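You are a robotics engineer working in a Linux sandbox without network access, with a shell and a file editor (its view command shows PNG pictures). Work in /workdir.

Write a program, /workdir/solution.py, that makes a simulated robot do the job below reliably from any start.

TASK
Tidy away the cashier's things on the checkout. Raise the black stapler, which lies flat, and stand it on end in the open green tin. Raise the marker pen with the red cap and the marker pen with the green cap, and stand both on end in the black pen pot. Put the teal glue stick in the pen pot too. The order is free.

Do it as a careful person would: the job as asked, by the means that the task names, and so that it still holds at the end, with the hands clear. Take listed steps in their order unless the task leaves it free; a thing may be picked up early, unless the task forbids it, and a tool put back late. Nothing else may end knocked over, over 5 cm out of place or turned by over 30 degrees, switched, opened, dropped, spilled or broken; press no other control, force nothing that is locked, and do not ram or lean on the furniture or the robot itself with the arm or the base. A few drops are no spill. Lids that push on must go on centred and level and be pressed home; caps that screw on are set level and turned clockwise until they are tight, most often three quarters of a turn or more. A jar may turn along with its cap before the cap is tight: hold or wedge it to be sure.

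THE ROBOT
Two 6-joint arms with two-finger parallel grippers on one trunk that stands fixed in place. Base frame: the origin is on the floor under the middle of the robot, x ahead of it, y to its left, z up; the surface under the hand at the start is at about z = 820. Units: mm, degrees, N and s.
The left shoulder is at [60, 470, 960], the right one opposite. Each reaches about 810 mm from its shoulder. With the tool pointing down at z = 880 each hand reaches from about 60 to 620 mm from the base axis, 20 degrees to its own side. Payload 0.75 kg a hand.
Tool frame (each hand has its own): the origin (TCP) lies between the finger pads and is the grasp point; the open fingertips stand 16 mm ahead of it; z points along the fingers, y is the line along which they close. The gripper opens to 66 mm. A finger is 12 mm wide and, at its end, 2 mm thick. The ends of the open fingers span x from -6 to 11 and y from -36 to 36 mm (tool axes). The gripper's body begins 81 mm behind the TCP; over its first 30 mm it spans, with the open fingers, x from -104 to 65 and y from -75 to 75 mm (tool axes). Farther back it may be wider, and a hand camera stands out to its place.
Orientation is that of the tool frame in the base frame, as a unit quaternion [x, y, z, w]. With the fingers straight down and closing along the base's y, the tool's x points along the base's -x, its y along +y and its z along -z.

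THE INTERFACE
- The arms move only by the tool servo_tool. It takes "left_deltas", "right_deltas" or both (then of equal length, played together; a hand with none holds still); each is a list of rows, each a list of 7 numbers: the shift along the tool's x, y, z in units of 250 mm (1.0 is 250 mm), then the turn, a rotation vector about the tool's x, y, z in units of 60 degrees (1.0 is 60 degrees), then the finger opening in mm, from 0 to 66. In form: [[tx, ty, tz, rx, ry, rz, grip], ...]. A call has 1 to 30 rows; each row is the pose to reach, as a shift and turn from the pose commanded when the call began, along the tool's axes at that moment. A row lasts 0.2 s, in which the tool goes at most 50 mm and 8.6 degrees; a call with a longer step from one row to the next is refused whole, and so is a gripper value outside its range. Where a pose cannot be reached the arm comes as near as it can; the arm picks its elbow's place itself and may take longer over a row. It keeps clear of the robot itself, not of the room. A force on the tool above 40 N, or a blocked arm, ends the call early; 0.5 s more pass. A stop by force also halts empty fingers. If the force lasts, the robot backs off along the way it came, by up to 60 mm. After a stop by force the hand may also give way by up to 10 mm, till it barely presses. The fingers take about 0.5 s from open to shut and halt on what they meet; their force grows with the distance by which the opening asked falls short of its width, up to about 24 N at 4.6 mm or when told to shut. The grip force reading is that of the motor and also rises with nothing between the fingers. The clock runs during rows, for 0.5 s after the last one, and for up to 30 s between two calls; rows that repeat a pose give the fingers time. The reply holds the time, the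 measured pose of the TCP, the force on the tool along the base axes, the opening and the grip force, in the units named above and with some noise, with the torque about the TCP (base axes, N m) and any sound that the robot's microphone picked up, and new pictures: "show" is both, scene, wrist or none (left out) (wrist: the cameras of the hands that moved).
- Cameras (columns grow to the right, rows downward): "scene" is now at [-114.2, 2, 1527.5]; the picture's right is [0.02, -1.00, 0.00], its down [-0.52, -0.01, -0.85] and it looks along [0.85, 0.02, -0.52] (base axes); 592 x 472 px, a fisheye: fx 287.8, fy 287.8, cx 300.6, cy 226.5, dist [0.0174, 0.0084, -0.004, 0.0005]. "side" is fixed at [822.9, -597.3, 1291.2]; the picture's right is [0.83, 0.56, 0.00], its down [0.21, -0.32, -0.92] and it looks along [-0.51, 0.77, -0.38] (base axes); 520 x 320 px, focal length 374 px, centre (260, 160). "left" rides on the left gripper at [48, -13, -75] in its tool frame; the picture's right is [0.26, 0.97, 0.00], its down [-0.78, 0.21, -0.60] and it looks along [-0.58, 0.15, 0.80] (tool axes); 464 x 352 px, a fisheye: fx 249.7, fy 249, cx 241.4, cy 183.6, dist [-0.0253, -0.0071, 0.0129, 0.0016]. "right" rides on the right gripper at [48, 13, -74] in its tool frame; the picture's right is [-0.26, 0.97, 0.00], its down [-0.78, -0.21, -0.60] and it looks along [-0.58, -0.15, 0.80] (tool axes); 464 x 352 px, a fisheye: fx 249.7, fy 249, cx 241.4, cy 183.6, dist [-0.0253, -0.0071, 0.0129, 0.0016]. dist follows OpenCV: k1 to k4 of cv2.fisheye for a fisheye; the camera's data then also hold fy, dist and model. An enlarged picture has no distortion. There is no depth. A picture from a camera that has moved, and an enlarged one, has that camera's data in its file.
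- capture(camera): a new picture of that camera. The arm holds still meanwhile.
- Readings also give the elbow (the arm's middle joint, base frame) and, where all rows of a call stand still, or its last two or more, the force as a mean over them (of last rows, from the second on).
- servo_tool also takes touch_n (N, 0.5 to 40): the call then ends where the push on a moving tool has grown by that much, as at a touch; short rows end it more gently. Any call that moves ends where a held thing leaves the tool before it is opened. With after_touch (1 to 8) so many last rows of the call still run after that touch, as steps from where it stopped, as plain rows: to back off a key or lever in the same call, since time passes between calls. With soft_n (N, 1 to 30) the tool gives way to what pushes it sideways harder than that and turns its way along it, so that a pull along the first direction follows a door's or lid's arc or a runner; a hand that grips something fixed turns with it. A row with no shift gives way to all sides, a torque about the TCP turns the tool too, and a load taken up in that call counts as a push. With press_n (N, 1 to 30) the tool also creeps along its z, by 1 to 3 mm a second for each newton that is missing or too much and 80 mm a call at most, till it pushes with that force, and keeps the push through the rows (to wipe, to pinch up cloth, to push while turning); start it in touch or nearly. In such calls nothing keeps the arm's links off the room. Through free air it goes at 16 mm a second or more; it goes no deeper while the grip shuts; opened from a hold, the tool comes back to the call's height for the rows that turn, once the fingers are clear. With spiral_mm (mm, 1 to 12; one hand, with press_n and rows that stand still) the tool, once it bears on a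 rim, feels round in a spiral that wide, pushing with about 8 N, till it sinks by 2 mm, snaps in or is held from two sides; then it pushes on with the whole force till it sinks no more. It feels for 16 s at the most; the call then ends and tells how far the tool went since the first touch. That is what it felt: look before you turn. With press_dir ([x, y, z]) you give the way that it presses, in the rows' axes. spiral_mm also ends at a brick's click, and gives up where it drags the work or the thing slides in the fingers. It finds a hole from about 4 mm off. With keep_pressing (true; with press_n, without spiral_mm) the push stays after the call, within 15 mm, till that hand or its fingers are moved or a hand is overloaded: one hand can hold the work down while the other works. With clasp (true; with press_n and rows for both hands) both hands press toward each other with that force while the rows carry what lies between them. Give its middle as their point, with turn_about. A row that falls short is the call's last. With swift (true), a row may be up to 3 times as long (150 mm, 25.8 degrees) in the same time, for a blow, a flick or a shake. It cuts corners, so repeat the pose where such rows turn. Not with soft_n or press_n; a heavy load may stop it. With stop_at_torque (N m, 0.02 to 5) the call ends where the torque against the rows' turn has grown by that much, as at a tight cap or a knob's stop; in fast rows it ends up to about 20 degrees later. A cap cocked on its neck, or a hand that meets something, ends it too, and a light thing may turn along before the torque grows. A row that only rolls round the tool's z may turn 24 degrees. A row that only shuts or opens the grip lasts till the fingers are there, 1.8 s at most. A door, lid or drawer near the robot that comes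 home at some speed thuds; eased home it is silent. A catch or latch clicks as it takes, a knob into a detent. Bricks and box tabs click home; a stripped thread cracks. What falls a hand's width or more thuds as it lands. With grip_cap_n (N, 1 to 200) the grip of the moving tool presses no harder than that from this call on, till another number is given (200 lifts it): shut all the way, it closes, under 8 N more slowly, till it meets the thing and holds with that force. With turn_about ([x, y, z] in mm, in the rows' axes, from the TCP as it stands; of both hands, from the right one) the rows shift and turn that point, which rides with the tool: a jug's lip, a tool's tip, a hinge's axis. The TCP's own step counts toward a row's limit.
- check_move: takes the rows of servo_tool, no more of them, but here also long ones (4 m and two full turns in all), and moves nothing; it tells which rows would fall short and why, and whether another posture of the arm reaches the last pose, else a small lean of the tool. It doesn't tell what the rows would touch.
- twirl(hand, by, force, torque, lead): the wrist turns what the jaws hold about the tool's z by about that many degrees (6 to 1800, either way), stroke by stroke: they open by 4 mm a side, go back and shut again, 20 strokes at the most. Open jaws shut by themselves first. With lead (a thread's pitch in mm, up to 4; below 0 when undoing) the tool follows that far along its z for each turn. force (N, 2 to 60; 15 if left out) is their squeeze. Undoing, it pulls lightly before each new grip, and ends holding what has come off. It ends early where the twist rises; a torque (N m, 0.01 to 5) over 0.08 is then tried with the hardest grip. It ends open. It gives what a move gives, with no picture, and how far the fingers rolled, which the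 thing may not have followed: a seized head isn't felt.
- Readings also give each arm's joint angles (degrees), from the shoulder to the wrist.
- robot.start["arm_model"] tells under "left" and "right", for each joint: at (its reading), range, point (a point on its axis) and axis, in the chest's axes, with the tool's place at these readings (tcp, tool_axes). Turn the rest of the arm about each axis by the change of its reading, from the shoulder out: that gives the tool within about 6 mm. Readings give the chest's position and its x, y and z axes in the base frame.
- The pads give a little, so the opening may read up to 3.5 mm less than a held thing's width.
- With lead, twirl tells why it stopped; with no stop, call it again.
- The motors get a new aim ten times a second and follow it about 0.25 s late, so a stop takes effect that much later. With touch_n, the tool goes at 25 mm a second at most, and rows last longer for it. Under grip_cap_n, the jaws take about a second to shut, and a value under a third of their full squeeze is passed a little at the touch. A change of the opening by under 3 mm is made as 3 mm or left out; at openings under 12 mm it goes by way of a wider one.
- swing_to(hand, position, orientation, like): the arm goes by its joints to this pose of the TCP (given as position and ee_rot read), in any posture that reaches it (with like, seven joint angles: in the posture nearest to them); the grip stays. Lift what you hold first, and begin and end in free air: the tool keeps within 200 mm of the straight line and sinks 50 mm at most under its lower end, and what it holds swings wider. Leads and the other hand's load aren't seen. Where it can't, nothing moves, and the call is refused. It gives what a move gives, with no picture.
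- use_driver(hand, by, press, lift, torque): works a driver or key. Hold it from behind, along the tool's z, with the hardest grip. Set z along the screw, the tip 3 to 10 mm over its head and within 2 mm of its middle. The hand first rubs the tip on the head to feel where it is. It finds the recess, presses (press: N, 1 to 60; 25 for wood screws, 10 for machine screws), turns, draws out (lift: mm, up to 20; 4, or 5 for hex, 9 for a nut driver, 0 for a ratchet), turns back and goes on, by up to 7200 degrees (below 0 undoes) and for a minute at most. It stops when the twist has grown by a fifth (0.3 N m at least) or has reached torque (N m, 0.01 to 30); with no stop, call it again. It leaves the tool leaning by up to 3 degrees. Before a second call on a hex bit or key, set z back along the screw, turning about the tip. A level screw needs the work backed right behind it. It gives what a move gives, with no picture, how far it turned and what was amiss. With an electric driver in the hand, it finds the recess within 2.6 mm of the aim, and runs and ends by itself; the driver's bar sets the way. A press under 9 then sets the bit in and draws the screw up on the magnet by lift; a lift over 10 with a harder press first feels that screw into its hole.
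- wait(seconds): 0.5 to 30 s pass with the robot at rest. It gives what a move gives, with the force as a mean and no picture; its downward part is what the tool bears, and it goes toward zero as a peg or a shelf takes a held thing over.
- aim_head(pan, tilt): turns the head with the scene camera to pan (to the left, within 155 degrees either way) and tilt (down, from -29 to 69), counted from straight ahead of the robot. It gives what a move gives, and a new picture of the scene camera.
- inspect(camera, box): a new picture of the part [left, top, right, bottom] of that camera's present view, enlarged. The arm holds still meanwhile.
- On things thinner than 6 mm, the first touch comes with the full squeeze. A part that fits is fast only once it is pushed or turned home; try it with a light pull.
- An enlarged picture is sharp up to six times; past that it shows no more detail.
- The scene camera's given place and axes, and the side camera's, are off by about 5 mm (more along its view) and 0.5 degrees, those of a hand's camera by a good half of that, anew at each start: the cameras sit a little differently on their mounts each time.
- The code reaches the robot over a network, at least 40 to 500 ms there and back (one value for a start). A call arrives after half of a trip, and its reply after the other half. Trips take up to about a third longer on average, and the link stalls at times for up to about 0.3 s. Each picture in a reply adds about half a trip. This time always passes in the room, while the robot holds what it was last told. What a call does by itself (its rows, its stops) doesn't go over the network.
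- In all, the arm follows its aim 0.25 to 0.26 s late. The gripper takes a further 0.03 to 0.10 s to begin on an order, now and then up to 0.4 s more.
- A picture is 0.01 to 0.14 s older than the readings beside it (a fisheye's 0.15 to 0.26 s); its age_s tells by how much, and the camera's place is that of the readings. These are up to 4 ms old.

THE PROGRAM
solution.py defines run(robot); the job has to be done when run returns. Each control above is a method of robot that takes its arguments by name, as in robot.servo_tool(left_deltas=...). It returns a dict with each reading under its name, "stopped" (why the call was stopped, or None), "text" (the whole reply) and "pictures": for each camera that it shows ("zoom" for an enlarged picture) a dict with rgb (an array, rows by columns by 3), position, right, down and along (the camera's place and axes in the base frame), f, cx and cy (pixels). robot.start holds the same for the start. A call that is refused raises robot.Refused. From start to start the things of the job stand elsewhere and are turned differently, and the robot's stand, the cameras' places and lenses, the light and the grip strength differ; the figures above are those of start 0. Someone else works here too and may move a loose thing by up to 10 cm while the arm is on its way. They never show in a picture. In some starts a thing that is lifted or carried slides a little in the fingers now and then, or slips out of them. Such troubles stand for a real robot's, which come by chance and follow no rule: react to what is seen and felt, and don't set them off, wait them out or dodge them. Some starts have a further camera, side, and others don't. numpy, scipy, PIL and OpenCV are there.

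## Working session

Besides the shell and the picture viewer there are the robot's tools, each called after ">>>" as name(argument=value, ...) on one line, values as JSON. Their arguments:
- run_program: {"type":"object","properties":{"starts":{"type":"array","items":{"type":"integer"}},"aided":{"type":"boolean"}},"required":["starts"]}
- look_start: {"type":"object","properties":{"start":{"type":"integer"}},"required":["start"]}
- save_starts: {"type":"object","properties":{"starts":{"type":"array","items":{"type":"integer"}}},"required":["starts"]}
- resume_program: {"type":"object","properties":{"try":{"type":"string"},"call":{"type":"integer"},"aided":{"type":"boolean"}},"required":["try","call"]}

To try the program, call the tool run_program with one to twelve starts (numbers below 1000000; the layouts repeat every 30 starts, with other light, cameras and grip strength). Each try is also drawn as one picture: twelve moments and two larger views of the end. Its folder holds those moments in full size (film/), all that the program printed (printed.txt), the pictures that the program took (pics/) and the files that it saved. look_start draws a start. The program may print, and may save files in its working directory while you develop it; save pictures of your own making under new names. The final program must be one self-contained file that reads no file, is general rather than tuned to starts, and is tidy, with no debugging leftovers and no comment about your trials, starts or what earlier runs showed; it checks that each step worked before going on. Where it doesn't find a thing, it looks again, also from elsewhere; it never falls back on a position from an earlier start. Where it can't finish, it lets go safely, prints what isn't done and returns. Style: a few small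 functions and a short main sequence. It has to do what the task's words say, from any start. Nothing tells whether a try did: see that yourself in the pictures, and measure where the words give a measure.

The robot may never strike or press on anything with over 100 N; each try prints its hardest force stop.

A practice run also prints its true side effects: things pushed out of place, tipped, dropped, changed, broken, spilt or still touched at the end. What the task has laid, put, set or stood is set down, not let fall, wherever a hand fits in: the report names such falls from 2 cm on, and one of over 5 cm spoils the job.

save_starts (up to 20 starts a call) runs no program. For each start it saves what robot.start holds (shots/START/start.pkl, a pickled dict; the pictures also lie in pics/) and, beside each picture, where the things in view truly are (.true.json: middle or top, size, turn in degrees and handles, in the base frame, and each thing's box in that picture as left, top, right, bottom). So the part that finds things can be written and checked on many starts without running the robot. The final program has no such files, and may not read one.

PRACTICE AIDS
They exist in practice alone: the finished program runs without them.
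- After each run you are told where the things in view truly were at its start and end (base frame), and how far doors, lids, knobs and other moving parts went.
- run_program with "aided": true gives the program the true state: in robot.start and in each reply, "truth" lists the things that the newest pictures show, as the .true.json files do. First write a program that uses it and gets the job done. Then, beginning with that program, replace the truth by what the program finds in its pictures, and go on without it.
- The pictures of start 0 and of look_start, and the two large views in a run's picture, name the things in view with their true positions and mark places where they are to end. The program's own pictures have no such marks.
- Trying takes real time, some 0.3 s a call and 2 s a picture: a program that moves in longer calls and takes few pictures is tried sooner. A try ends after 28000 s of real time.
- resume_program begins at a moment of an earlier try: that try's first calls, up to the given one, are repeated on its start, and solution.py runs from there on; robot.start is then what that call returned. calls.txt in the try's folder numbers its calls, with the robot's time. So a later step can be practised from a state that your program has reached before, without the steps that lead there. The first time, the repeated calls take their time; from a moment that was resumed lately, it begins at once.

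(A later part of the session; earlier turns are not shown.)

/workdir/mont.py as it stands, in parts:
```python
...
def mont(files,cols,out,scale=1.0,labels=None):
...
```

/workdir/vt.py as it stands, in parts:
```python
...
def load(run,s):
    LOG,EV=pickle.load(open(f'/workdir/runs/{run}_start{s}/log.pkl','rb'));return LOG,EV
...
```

>>> run_program(starts=[4021,4022,4025,4026,4027,4029,4030,4031,4034,4035,4036,4039], aided=false)

```text
start 4021: the program ran to its end; ended at 304 s after 208 calls; force stops 0; side effects: none; picture: runs/025_start4021/film.png
truly, at the start (base frame, mm): stapler middle [455.0, -13.0, 836.0], turned -65.0 degrees; grounds tin top [632.0, -49.0, 824.0], turned 170.0 degrees; marker pen middle [328.0, 211.0, 829.0], turned -67.0 degrees; pot of pens top [325.0, -79.0, 824.0], turned 95.0 degrees; marker pen middle [515.0, -270.0, 829.0], turned 39.0 degrees; glue stick middle [414.0, -401.0, 868.0], turned 144.0 degrees; pen pot middle [325.0, -79.0, 869.0], turned 95.0 degrees; stapler arm middle [456.0, -14.0, 861.0], turned to -0.0 degrees (shut 0.0, open 9.0); pepper sauce bottle middle [606.0, -385.0, 902.0], turned -94.0 degrees; coffee tin middle [632.0, -49.0, 875.0], turned 170.0 degrees
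truly, at the end (base frame, mm): stapler middle [649.0, -51.0, 925.0], turned -59.0 degrees; marker pen middle [312.0, -92.0, 891.0], turned -102.0 degrees; pot of pens top [327.0, -82.0, 824.0], turned 96.0 degrees; marker pen middle [342.0, -95.0, 891.0], turned 126.0 degrees; glue stick middle [322.0, -60.0, 872.0], turned -153.0 degrees; tea box middle [566.0, -502.0, 860.0], turned -82.0 degrees; food tin middle [536.0, -630.0, 875.0], turned -75.0 degrees; pepper sauce bottle middle [606.0, -385.0, 902.0], turned -94.0 degrees
truly, parts that move: stapler arm turns from 0 (shut) to 9 (open) degrees: -0 at the start, -0 to -0 on the way, -0 at the end; checkout second drawer slides from 0 (shut) to 640 (open) mm: 0 at the start, 0 to 0 on the way, 0 at the end; checkout first door turns from 0 (shut) to 100 (open) degrees: 0 at the start, 0 to 0 on the way, 0 at the end

start 4022: the program ran to its end; ended at 537 s after 344 calls; force stops 0; side effects: none; picture: runs/025_start4022/film.png
truly, at the start (base frame, mm): stapler middle [396.0, 14.0, 836.0], turned 166.0 degrees; grounds tin top [703.0, -170.0, 824.0], turned -148.0 degrees; marker pen middle [312.0, 169.0, 829.0], turned 124.0 degrees; pot of pens top [435.0, -174.0, 824.0], turned -55.0 degrees; marker pen middle [562.0, -170.0, 829.0], turned -70.0 degrees; glue stick middle [591.0, -434.0, 868.0], turned 28.0 degrees; snowman figure middle [601.0, 446.0, 987.0], turned 6.0 degrees; pen pot middle [435.0, -174.0, 869.0], turned -55.0 degrees; shoe polish jar middle [576.0, 325.0, 857.0], turned 6.0 degrees; stapler arm middle [394.0, 14.0, 861.0], turned to -0.0 degrees (shut 0.0, open 9.0)
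truly, at the end (base frame, mm): stapler middle [707.0, -153.0, 925.0], turned 119.0 degrees; grounds tin top [703.0, -170.0, 824.0], turned -148.0 degrees; marker pen middle [443.0, -173.0, 892.0], turned 15.0 degrees; pot of pens top [428.0, -173.0, 824.0], turned -54.0 degrees; marker pen middle [425.0, -187.0, 891.0], turned -172.0 degrees; glue stick middle [426.0, -154.0, 872.0], turned 133.0 degrees; snowman figure middle [601.0, 446.0, 987.0], turned 6.0 degrees; pen pot middle [428.0, -173.0, 869.0], turned -54.0 degrees; shoe polish jar middle [576.0, 325.0, 857.0], turned 6.0 degrees
truly, parts that move: stapler arm turns from 0 (shut) to 9 (open) degrees: -0 at the start, -0 to -0 on the way, -0 at the end; checkout first door turns from 0 (shut) to 100 (open) degrees: 0 at the start, 0 to 0 on the way, 0 at the end; checkout second drawer slides from 0 (shut) to 640 (open) mm: 0 at the start, 0 to 0 on the way, 0 at the end
Setback: the stapler is not to be made out in the hand.
Setback: the stapler is not to be made out in the hand.
Setback: the stapler is not to be made out in the hand.
Setback: the fingers missed the red marker.

start 4025: the program ran to its end; ended at 476 s after 304 calls; force stops 0; side effects: none; picture: runs/025_start4025/film.png
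truly, at the start (base frame, mm): stapler middle [346.0, 103.0, 836.0], turned -144.0 degrees; marker pen middle [293.0, 330.0, 829.0], turned 81.0 degrees; pot of pens top [270.0, -156.0, 824.0], turned -177.0 degrees; marker pen middle [558.0, -154.0, 829.0], turned 110.0 degrees; glue stick middle [438.0, -230.0, 868.0], turned -75.0 degrees; pen pot middle [270.0, -156.0, 869.0], turned -177.0 degrees; stapler arm middle [345.0, 102.0, 861.0], turned to -0.0 degrees (shut 0.0, open 9.0); pepper sauce bottle middle [581.0, -309.0, 902.0], turned -91.0 degrees; tea box middle [550.0, -428.0, 860.0], turned -79.0 degrees; coffee tin middle [617.0, -4.0, 875.0], turned -157.0 degrees
truly, at the end (base frame, mm): stapler middle [630.0, -19.0, 926.0], turned 155.0 degrees; grounds tin top [618.0, -4.0, 824.0], turned -158.0 degrees; marker pen middle [284.0, -152.0, 891.0], turned -49.0 degrees; pot of pens top [272.0, -156.0, 824.0], turned -175.0 degrees; marker pen middle [266.0, -172.0, 892.0], turned 77.0 degrees; glue stick middle [255.0, -145.0, 872.0], turned 15.0 degrees; food tin middle [529.0, -558.0, 875.0], turned -71.0 degrees; snowman figure middle [602.0, 574.0, 987.0], turned -1.0 degrees; tea box middle [550.0, -428.0, 860.0], turned -79.0 degrees; shoe polish jar middle [563.0, 457.0, 857.0], turned -1.0 degrees; pen pot middle [272.0, -156.0, 869.0], turned -175.0 degrees; food tin middle [548.0, -658.0, 875.0], turned -91.0 degrees; pepper sauce bottle middle [581.0, -309.0, 902.0], turned -91.0 degrees
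truly, parts that move: stapler arm turns from 0 (shut) to 9 (open) degrees: -0 at the start, -0 to -0 on the way, -0 at the end; checkout first door turns from 0 (shut) to 100 (open) degrees: 0 at the start, 0 to 0 on the way, 0 at the end; checkout second drawer slides from 0 (shut) to 640 (open) mm: 0 at the start, 0 to 0 on the way, 0 at the end
Setback: stopped in row 4 (right hand): the held thing left the tool.
Setback: the red marker has slipped out.
Setback: the red marker has slipped out.
Setback: stopped in row 6 (left hand): the held thing left the tool.

start 4026: the program ran to its end; ended at 312 s after 226 calls; force stops 0; side effects: none; picture: runs/025_start4026/film.png
truly, at the start (base frame, mm): stapler middle [363.0, 77.0, 836.0], turned -119.0 degrees; marker pen middle [381.0, 209.0, 829.0], turned -156.0 degrees; pot of pens top [336.0, -70.0, 824.0], turned -176.0 degrees; marker pen middle [454.0, -219.0, 829.0], turned 72.0 degrees; glue stick middle [387.0, -334.0, 868.0], turned -175.0 degrees; stapler arm middle [363.0, 76.0, 861.0], turned to -0.0 degrees (shut 0.0, open 9.0); pen pot middle [336.0, -70.0, 869.0], turned -176.0 degrees; pepper sauce bottle middle [582.0, -324.0, 902.0], turned -88.0 degrees; coffee tin middle [621.0, 18.0, 875.0], turned -144.0 degrees; tea box middle [556.0, -445.0, 860.0], turned -76.0 degrees
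truly, at the end (base frame, mm): stapler middle [640.0, 13.0, 926.0], turned 173.0 degrees; marker pen middle [359.0, -81.0, 892.0], turned -83.0 degrees; pot of pens top [344.0, -74.0, 824.0], turned -173.0 degrees; marker pen middle [333.0, -88.0, 891.0], turned 120.0 degrees; glue stick middle [338.0, -51.0, 872.0], turned -158.0 degrees; snowman figure middle [568.0, 559.0, 987.0], turned 2.0 degrees; shoe polish jar middle [534.0, 440.0, 857.0], turned 2.0 degrees; food tin middle [539.0, -576.0, 875.0], turned -68.0 degrees; tea box middle [556.0, -445.0, 860.0], turned -76.0 degrees; pepper sauce bottle middle [582.0, -324.0, 902.0], turned -88.0 degrees; food tin middle [562.0, -675.0, 875.0], turned -88.0 degrees
truly, parts that move: stapler arm turns from 0 (shut) to 9 (open) degrees: -0 at the start, -0 to -0 on the way, -0 at the end; checkout first door turns from 0 (shut) to 100 (open) degrees: 0 at the start, 0 to 0 on the way, 0 at the end; checkout second drawer slides from 0 (shut) to 640 (open) mm: 0 at the start, 0 to 0 on the way, 0 at the end

start 4027: the program ran to its end; ended at 345 s after 235 calls; force stops 0; side effects: none; picture: runs/025_start4027/film.png
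truly, at the start (base frame, mm): stapler middle [529.0, 84.0, 836.0], turned 29.0 degrees; grounds tin top [678.0, 100.0, 824.0], turned 3.0 degrees; marker pen middle [390.0, 362.0, 829.0], turned -171.0 degrees; pot of pens top [451.0, -72.0, 824.0], turned -170.0 degrees; marker pen middle [649.0, -70.0, 829.0], turned 21.0 degrees; glue stick middle [548.0, -245.0, 868.0], turned 14.0 degrees; pen pot middle [451.0, -72.0, 869.0], turned -170.0 degrees; stapler arm middle [531.0, 85.0, 861.0], turned to -0.0 degrees (shut 0.0, open 9.0)
truly, at the end (base frame, mm): stapler middle [688.0, 86.0, 927.0], turned 92.0 degrees; grounds tin top [681.0, 103.0, 824.0], turned 4.0 degrees; marker pen middle [435.0, -64.0, 890.0], turned 107.0 degrees; pot of pens top [448.0, -75.0, 824.0], turned -173.0 degrees; marker pen middle [454.0, -54.0, 892.0], turned -149.0 degrees; glue stick middle [470.0, -68.0, 872.0], turned 35.0 degrees; snowman figure middle [643.0, 640.0, 987.0], turned 3.0 degrees; shoe polish jar middle [611.0, 521.0, 857.0], turned 3.0 degrees
truly, parts that move: stapler arm turns from 0 (shut) to 9 (open) degrees: -0 at the start, -0 to -0 on the way, -0 at the end; checkout second drawer slides from 0 (shut) to 640 (open) mm: 0 at the start, 0 to 0 on the way, 0 at the end; checkout first door turns from 0 (shut) to 100 (open) degrees: 0 at the start, 0 to 0 on the way, 0 at the end

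start 4029: the program ran to its end; ended at 374 s after 246 calls; force stops 0; side effects: none; picture: runs/025_start4029/film.png
truly, at the start (base frame, mm): stapler middle [443.0, 61.0, 836.0], turned -155.0 degrees; marker pen middle [427.0, 334.0, 829.0], turned 132.0 degrees; pot of pens top [297.0, -75.0, 824.0], turned -52.0 degrees; marker pen middle [464.0, -140.0, 829.0], turned 149.0 degrees; glue stick middle [517.0, -250.0, 868.0], turned 161.0 degrees; pen pot middle [297.0, -75.0, 869.0], turned -52.0 degrees; stapler arm middle [442.0, 61.0, 861.0], turned to -0.0 degrees (shut 0.0, open 9.0); coffee tin middle [595.0, 31.0, 875.0], turned 4.0 degrees; pepper sauce bottle middle [582.0, -322.0, 902.0], turned -93.0 degrees
truly, at the end (base frame, mm): stapler middle [611.0, 35.0, 927.0], turned -135.0 degrees; marker pen middle [282.0, -81.0, 891.0], turned -48.0 degrees; pot of pens top [298.0, -73.0, 824.0], turned -52.0 degrees; marker pen middle [299.0, -93.0, 891.0], turned 91.0 degrees; glue stick middle [285.0, -58.0, 872.0], turned -13.0 degrees; food tin middle [521.0, -569.0, 875.0], turned -73.0 degrees; tea box middle [547.0, -441.0, 860.0], turned -81.0 degrees; snowman figure middle [633.0, 560.0, 987.0], turned -3.0 degrees; pepper sauce bottle middle [582.0, -322.0, 902.0], turned -93.0 degrees; shoe polish jar middle [590.0, 444.0, 857.0], turned -3.0 degrees; food tin middle [537.0, -670.0, 875.0], turned -93.0 degrees
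truly, parts that move: stapler arm turns from 0 (shut) to 9 (open) degrees: -0 at the start, -0 to -0 on the way, -0 at the end; checkout second drawer slides from 0 (shut) to 640 (open) mm: 0 at the start, 0 to 0 on the way, 0 at the end
Setback: the stapler is not where it was.
Setback: the red marker stops short of the floor.

start 4030: the program ran to its end; ended at 323 s after 207 calls; force stops 0; side effects: none; picture: runs/025_start4030/film.png
truly, at the start (base frame, mm): stapler middle [419.0, 53.0, 836.0], turned -155.0 degrees; grounds tin top [641.0, -94.0, 824.0], turned -132.0 degrees; marker pen middle [334.0, 352.0, 829.0], turned -97.0 degrees; pot of pens top [452.0, -61.0, 824.0], turned 149.0 degrees; marker pen middle [475.0, -166.0, 829.0], turned -152.0 degrees; glue stick middle [418.0, -290.0, 868.0], turned 142.0 degrees; stapler arm middle [418.0, 53.0, 861.0], turned to -0.0 degrees (shut 0.0, open 9.0); pen pot middle [452.0, -61.0, 869.0], turned 149.0 degrees; coffee tin middle [641.0, -94.0, 875.0], turned -132.0 degrees
truly, at the end (base frame, mm): stapler middle [657.0, -97.0, 925.0], turned -56.0 degrees; grounds tin top [641.0, -94.0, 824.0], turned -132.0 degrees; marker pen middle [428.0, -58.0, 891.0], turned -79.0 degrees; pot of pens top [446.0, -60.0, 824.0], turned 148.0 degrees; marker pen middle [450.0, -74.0, 891.0], turned 78.0 degrees; glue stick middle [446.0, -39.0, 872.0], turned 150.0 degrees; snowman figure middle [591.0, 547.0, 987.0], turned 2.0 degrees; shoe polish jar middle [557.0, 428.0, 857.0], turned 2.0 degrees; food tin middle [569.0, -588.0, 875.0], turned -68.0 degrees; tea box middle [584.0, -457.0, 860.0], turned -76.0 degrees; pepper sauce bottle middle [610.0, -336.0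, 902.0], turned -88.0 degrees
truly, parts that move: stapler arm turns from 0 (shut) to 9 (open) degrees: -0 at the start, -0 to -0 on the way, -0 at the end; checkout second drawer slides from 0 (shut) to 640 (open) mm: 0 at the start, 0 to 0 on the way, 0 at the end; checkout first door turns from 0 (shut) to 100 (open) degrees: 0 at the start, 0 to 0 on the way, 0 at the end

start 4031: the program ran to its end; ended at 410 s after 222 calls; force stops 0; side effects: none; picture: runs/025_start4031/film.png
truly, at the start (base frame, mm): stapler middle [433.0, 173.0, 836.0], turned 153.0 degrees; grounds tin top [480.0, 8.0, 824.0], turned 120.0 degrees; marker pen middle [503.0, 319.0, 829.0], turned -81.0 degrees; pot of pens top [284.0, -114.0, 824.0], turned 102.0 degrees; marker pen middle [505.0, -170.0, 829.0], turned 22.0 degrees; glue stick middle [511.0, -247.0, 868.0], turned 0.0 degrees; pen pot middle [284.0, -114.0, 869.0], turned 102.0 degrees; stapler arm middle [432.0, 173.0, 861.0], turned to -0.0 degrees (shut 0.0, open 9.0); coffee tin middle [480.0, 8.0, 875.0], turned 120.0 degrees; pepper sauce bottle middle [590.0, -334.0, 902.0], turned -93.0 degrees
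truly, at the end (base frame, mm): stapler middle [467.0, -3.0, 924.0], turned 175.0 degrees; grounds tin top [480.0, 8.0, 824.0], turned 120.0 degrees; marker pen middle [299.0, -105.0, 892.0], turned -109.0 degrees; pot of pens top [285.0, -115.0, 824.0], turned 103.0 degrees; marker pen middle [289.0, -131.0, 891.0], turned 102.0 degrees; glue stick middle [267.0, -103.0, 872.0], turned -175.0 degrees; food tin middle [526.0, -581.0, 875.0], turned -73.0 degrees; tea box middle [553.0, -452.0, 860.0], turned -81.0 degrees; snowman figure middle [652.0, 547.0, 987.0], turned -3.0 degrees; pepper sauce bottle middle [590.0, -334.0, 902.0], turned -93.0 degrees; food tin middle [540.0, -682.0, 875.0], turned -93.0 degrees; shoe polish jar middle [607.0, 431.0, 857.0], turned -3.0 degrees; pen pot middle [285.0, -115.0, 869.0], turned 103.0 degrees
truly, parts that move: stapler arm turns from 0 (shut) to 9 (open) degrees: -0 at the start, -0 to -0 on the way, -0 at the end; checkout first door turns from 0 (shut) to 100 (open) degrees: 0 at the start, 0 to 0 on the way, 0 at the end; checkout second drawer slides from 0 (shut) to 640 (open) mm: 0 at the start, 0 to 0 on the way, 0 at the end
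Setback: the stapler is not where it was.

start 4034: the program ran to its end; ended at 322 s after 206 calls; force stops 0; side effects: none; picture: runs/025_start4034/film.png
truly, at the start (base frame, mm): stapler middle [415.0, -125.0, 836.0], turned 46.0 degrees; grounds tin top [708.0, -276.0, 824.0], turned -62.0 degrees; marker pen middle [419.0, 96.0, 829.0], turned 16.0 degrees; pot of pens top [367.0, -326.0, 824.0], turned 9.0 degrees; marker pen middle [612.0, -414.0, 829.0], turned 151.0 degrees; glue stick middle [546.0, -587.0, 868.0], turned 113.0 degrees; pen pot middle [367.0, -326.0, 869.0], turned 9.0 degrees; snowman figure middle [594.0, 310.0, 987.0], turned 7.0 degrees; stapler arm middle [416.0, -124.0, 861.0], turned to -0.0 degrees (shut 0.0, open 9.0); shoe polish jar middle [570.0, 188.0, 857.0], turned 7.0 degrees
truly, at the end (base frame, mm): stapler middle [716.0, -260.0, 926.0], turned -88.0 degrees; grounds tin top [708.0, -276.0, 824.0], turned -62.0 degrees; marker pen middle [382.0, -312.0, 891.0], turned 9.0 degrees; pot of pens top [365.0, -325.0, 824.0], turned 10.0 degrees; marker pen middle [381.0, -336.0, 890.0], turned 7.0 degrees; glue stick middle [349.0, -308.0, 872.0], turned -165.0 degrees; pen pot middle [365.0, -325.0, 869.0], turned 10.0 degrees; snowman figure middle [594.0, 310.0, 987.0], turned 7.0 degrees
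truly, parts that move: stapler arm turns from 0 (shut) to 9 (open) degrees: -0 at the start, -0 to -0 on the way, -0 at the end; checkout first door turns from 0 (shut) to 100 (open) degrees: 0 at the start, 0 to 0 on the way, 0 at the end; checkout second drawer slides from 0 (shut) to 640 (open) mm: 0 at the start, 0 to 0 on the way, 0 at the end

start 4035: the program ran to its end; ended at 300 s after 212 calls; force stops 0; side effects: none; picture: runs/025_start4035/film.png
truly, at the start (base frame, mm): stapler middle [306.0, 205.0, 836.0], turned 108.0 degrees; marker pen middle [395.0, 404.0, 829.0], turned 124.0 degrees; pot of pens top [327.0, -26.0, 824.0], turned -41.0 degrees; marker pen middle [601.0, -76.0, 829.0], turned -176.0 degrees; glue stick middle [507.0, -226.0, 868.0], turned -85.0 degrees; pen pot middle [327.0, -26.0, 869.0], turned -41.0 degrees; stapler arm middle [306.0, 206.0, 861.0], turned to -0.0 degrees (shut 0.0, open 9.0); coffee tin middle [534.0, 41.0, 875.0], turned 121.0 degrees
truly, at the end (base frame, mm): stapler middle [521.0, 30.0, 924.0], turned 170.0 degrees; marker pen middle [331.0, -25.0, 892.0], turned -147.0 degrees; pot of pens top [322.0, -19.0, 824.0], turned -39.0 degrees; marker pen middle [304.0, -20.0, 890.0], turned 126.0 degrees; glue stick middle [319.0, -5.0, 872.0], turned -3.0 degrees; snowman figure middle [603.0, 625.0, 987.0], turned 3.0 degrees; shoe polish jar middle [572.0, 506.0, 857.0], turned 3.0 degrees; food tin middle [605.0, -509.0, 875.0], turned -67.0 degrees
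truly, parts that move: stapler arm turns from 0 (shut) to 9 (open) degrees: -0 at the start, -0 to -0 on the way, -0 at the end; checkout first door turns from 0 (shut) to 100 (open) degrees: 0 at the start, 0 to 0 on the way, 0 at the end; checkout second drawer slides from 0 (shut) to 640 (open) mm: 0 at the start, 0 to 0 on the way, 0 at the end

start 4036: the program ran to its end; ended at 384 s after 247 calls; force stops 0; side effects: none; picture: runs/025_start4036/film.png
truly, at the start (base frame, mm): stapler middle [308.0, 205.0, 836.0], turned 16.0 degrees; grounds tin top [554.0, 91.0, 824.0], turned 102.0 degrees; marker pen middle [373.0, 407.0, 829.0], turned -162.0 degrees; pot of pens top [440.0, 125.0, 824.0], turned -1.0 degrees; marker pen middle [448.0, -143.0, 829.0], turned -62.0 degrees; glue stick middle [496.0, -292.0, 868.0], turned 159.0 degrees; stapler arm middle [309.0, 206.0, 861.0], turned to -0.0 degrees (shut 0.0, open 9.0); pen pot middle [440.0, 125.0, 869.0], turned -1.0 degrees; coffee tin middle [554.0, 91.0, 875.0], turned 102.0 degrees
truly, at the end (base frame, mm): stapler middle [552.0, 72.0, 926.0], turned 44.0 degrees; marker pen middle [450.0, 137.0, 892.0], turned 20.0 degrees; pot of pens top [443.0, 120.0, 824.0], turned -5.0 degrees; marker pen middle [431.0, 113.0, 891.0], turned 51.0 degrees; glue stick middle [454.0, 99.0, 872.0], turned -53.0 degrees; snowman figure middle [588.0, 628.0, 987.0], turned 6.0 degrees; shoe polish jar middle [562.0, 507.0, 857.0], turned 6.0 degrees
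truly, parts that move: stapler arm turns from 0 (shut) to 9 (open) degrees: -0 at the start, -0 to -0 on the way, -0 at the end; checkout first door turns from 0 (shut) to 100 (open) degrees: 0 at the start, 0 to 0 on the way, 0 at the end; checkout second drawer slides from 0 (shut) to 640 (open) mm: 0 at the start, 0 to 0 on the way, 0 at the end

start 4039: the program ran to its end; ended at 463 s after 308 calls; force stops 0; side effects: none; picture: runs/025_start4039/film.png
truly, at the start (base frame, mm): stapler middle [421.0, 69.0, 836.0], turned 161.0 degrees; grounds tin top [628.0, -122.0, 824.0], turned 177.0 degrees; marker pen middle [405.0, 251.0, 829.0], turned 43.0 degrees; pot of pens top [438.0, -126.0, 824.0], turned 173.0 degrees; marker pen middle [486.0, -274.0, 829.0], turned 107.0 degrees; glue stick middle [567.0, -273.0, 868.0], turned -87.0 degrees; stapler arm middle [420.0, 69.0, 861.0], turned to -0.0 degrees (shut 0.0, open 9.0); pen pot middle [438.0, -126.0, 869.0], turned 173.0 degrees; coffee tin middle [628.0, -122.0, 875.0], turned 177.0 degrees; pepper sauce bottle middle [649.0, -381.0, 902.0], turned -86.0 degrees
truly, at the end (base frame, mm): stapler middle [645.0, -124.0, 925.0], turned -50.0 degrees; grounds tin top [628.0, -122.0, 824.0], turned 177.0 degrees; marker pen middle [419.0, -120.0, 892.0], turned -40.0 degrees; pot of pens top [443.0, -122.0, 824.0], turned 172.0 degrees; marker pen middle [448.0, -136.0, 891.0], turned 82.0 degrees; glue stick middle [449.0, -102.0, 872.0], turned -3.0 degrees; snowman figure middle [601.0, 501.0, 987.0], turned 4.0 degrees; shoe polish jar middle [571.0, 381.0, 857.0], turned 4.0 degrees
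truly, parts that move: stapler arm turns from 0 (shut) to 9 (open) degrees: -0 at the start, -0 to -0 on the way, -0 at the end; checkout first door turns from 0 (shut) to 100 (open) degrees: 0 at the start, 0 to 0 on the way, 0 at the end; checkout second drawer slides from 0 (shut) to 640 (open) mm: 0 at the start, 0 to 0 on the way, 0 at the end
Setback: the green marker is not where it was.
```

```bash
cd /workdir; ls runs/025_start4022; ls runs/025_start4022/pics | wc -l; grep -n "inspect" runs/025_start4022/calls.txt | cut -c1-100 | sed -n 14,50p; head -3 runs/025_start4022/calls.txt | cut -c1-200
```

```text
calls.txt
film
film.png
pics
printed.txt
solution.py
248
17:17 23.1 s inspect
18:18 24.5 s inspect
19:19 25.6 s inspect
22:22 33.9 s inspect
24:24 36.2 s inspect
36:36 55.2 s inspect
37:37 55.5 s inspect
38:38 57.4 s inspect
39:39 57.7 s inspect
40:40 59.3 s inspect
41:41 59.6 s inspect
55:55 89.8 s inspect
56:56 91.0 s inspect
57:57 92.0 s inspect
58:58 95.9 s inspect
59:59 97.3 s inspect
60:60 98.3 s inspect
61:61 99.2 s inspect
64:64 106.5 s inspect
66:66 108.7 s inspect
78:78 126.2 s inspect
79:79 126.5 s inspect
84:84 132.2 s inspect
85:85 132.4 s inspect
91:91 140.1 s inspect
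92:92 140.3 s inspect
95:95 144.7 s inspect
96:96 145.0 s inspect
99:99 148.9 s inspect
100:100 149.1 s inspect
108:108 160.4 s inspect
117:117 180.3 s inspect
118:118 181.2 s inspect
119:119 182.0 s inspect
120:120 184.7 s inspect
121:121 186.1 s inspect
122:122 187.0 s inspect
1 1.4 s swing_to
2 3.0 s swing_to
3 4.3 s aim_head
```

```bash
cd /workdir; ls runs/025_start4022/pics | head -60 | tr '\n' ' '; cat mont.py
```

```text
000_left.json 000_left.png 000_right.json 000_right.png 000_scene.json 000_scene.png 000_side.json 000_side.png 003_scene.json 003_scene.png 004_zoom.json 004_zoom.png 005_zoom.json 005_zoom.png 006_zoom.json 006_zoom.png 007_zoom.json 007_zoom.png 008_zoom.json 008_zoom.png 009_zoom.json 009_zoom.png 010_zoom.json 010_zoom.png 011_zoom.json 011_zoom.png 013_zoom.json 013_zoom.png 014_zoom.json 014_zoom.png 016_zoom.json 016_zoom.png 017_zoom.json 017_zoom.png 018_zoom.json 018_zoom.png 019_zoom.json 019_zoom.png 021_zoom.json 021_zoom.png 022_zoom.json 022_zoom.png 026_zoom.json 026_zoom.png 028_zoom.json 028_zoom.png 043_zoom.json 043_zoom.png 044_zoom.json 044_zoom.png 045_zoom.json 045_zoom.png 047_zoom.json 047_zoom.png 048_zoom.json 048_zoom.png 049_zoom.json 049_zoom.png 067_zoom.json 067_zoom.png import sys,cv2,numpy as np
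def mont(files,cols,out,scale=1.0,labels=None):
    ims=[cv2.imread(f) if isinstance(f,str) else f for f in files]
    h=max(i.shape[0] for i in ims);w=max(i.shape[1] for i in ims)
    rows=(len(ims)+cols-1)//cols
    M=np.zeros((rows*h,cols*w,3),np.uint8)
    for k,i in enumerate(ims):
        r,c=divmod(k,cols);M[r*h:r*h+i.shape[0],c*w:c*w+i.shape[1]]=i
        lab=labels[k] if labels else (files[k][-34:] if isinstance(files[k],str) else str(k))
        cv2.putText(M,lab,(c*w+4,r*h+14),0,0.5,(0,255,255),1)
    if scale!=1: M=cv2.resize(M,None,fx=scale,fy=scale,interpolation=cv2.INTER_AREA if scale<1 else cv2.INTER_CUBIC)
    cv2.imwrite(out,M)
if __name__=='__main__':
    mont(sys.argv[4:],int(sys.argv[2]),sys.argv[1],float(sys.argv[3]))
```

```bash
cd /workdir; P=runs/025_start4022/pics; python3 mont.py view/a.png 3 0.7 $P/028_zoom.png $P/043_zoom.png $P/044_zoom.png
```

```text
(no output)
```

View /workdir/view/a.png

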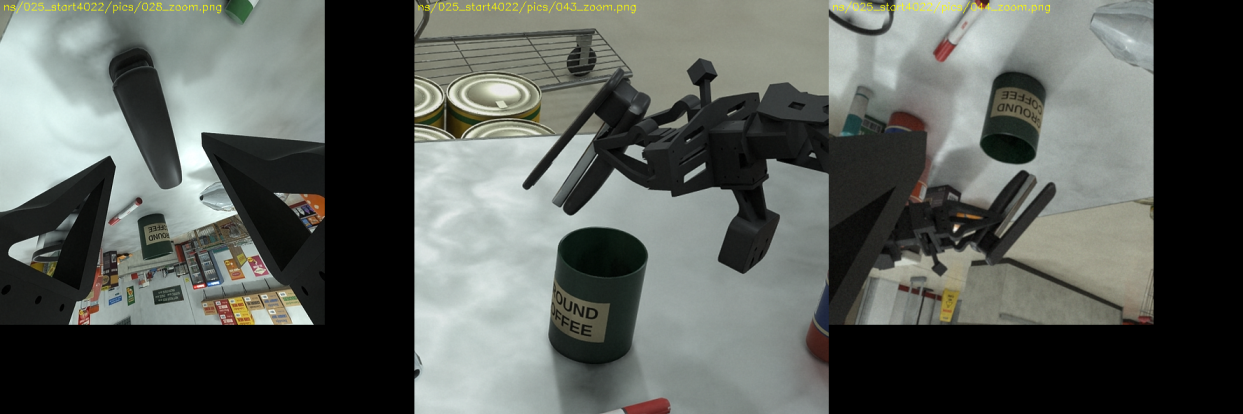

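```bash
cd /workdir; P=runs/025_start4022/pics; ls $P | grep png | sed -n 29,45p | tr '\n' ' '; ls runs/025_start4022/film; python3 mont.py view/a.png 3 0.6 $P/069_zoom.png runs/025_start4022/film/$(ls runs/025_start4022/film | sed -n 2p) runs/025_start4022/film/$(ls runs/025_start4022/film | sed -n 3p)
```

```text
049_zoom.png 067_zoom.png 068_zoom.png 069_zoom.png 070_zoom.png 072_zoom.png 073_zoom.png 074_zoom.png 078_zoom.png 080_zoom.png 095_zoom.png 096_zoom.png 101_zoom.png 102_zoom.png 109_zoom.png 110_zoom.png 114_zoom.png 00_0s.png
01_23s.png
02_51s.png
03_80s.png
04_111s.png
05_144s.png
06_179s.png
07_236s.png
08_294s.png
09_370s.png
10_457s.png
11_537s.png
```

View /workdir/view/a.png

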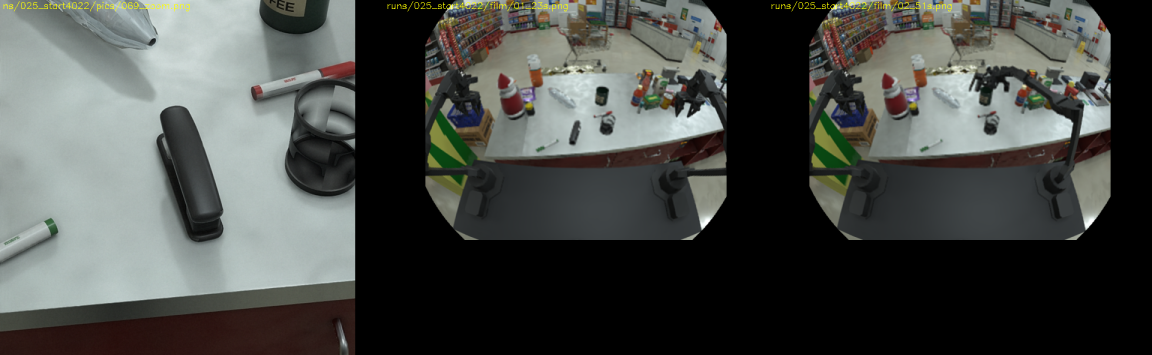

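```bash
cd /workdir; cat > ends.py <<'EOF'
# last close-ups of tin and pot for an unaided run
import sys,glob,cv2,json,re,numpy as np
from mont import mont
import pickle
L=pickle.load(open('L.pkl','rb'))
ims,lab=[],[]
for d in sorted(glob.glob(f'runs/{sys.argv[1]}_start*')):
    s=int(d.split('start')[1]);F=sorted(glob.glob(d+'/pics/*_zoom.png'))
    for k in (0,1):
        c=L[s%30][2]['things'][k][0][:3,3]+[0,0,30]
        for f in F[::-1]:
            j=json.load(open(f[:-3]+'json'));v=np.array([j['right'],j['down'],j['along']])@(c-j['position'])
            im=cv2.imread(f);u=np.array([j['cx'],j['cy']])+j['f']*v[:2]/v[2];r=j['f']*115/v[2]
            if j['position'][2]>1450 and r>120 and (u-r>0).all() and (u+r<im.shape[1::-1]).all():
                x,y,r=int(u[0]),int(u[1]),int(r);ims.append(cv2.resize(im[y-r:y+r,x-int(r*.75):x+int(r*.75)],(195,260),interpolation=cv2.INTER_AREA));lab.append(f'{s} -{len(F)-F.index(f)}');break
mont(ims,8,'view/a.png',1,lab)
EOF
python3 ends.py 025
```

```text
(no output)
```

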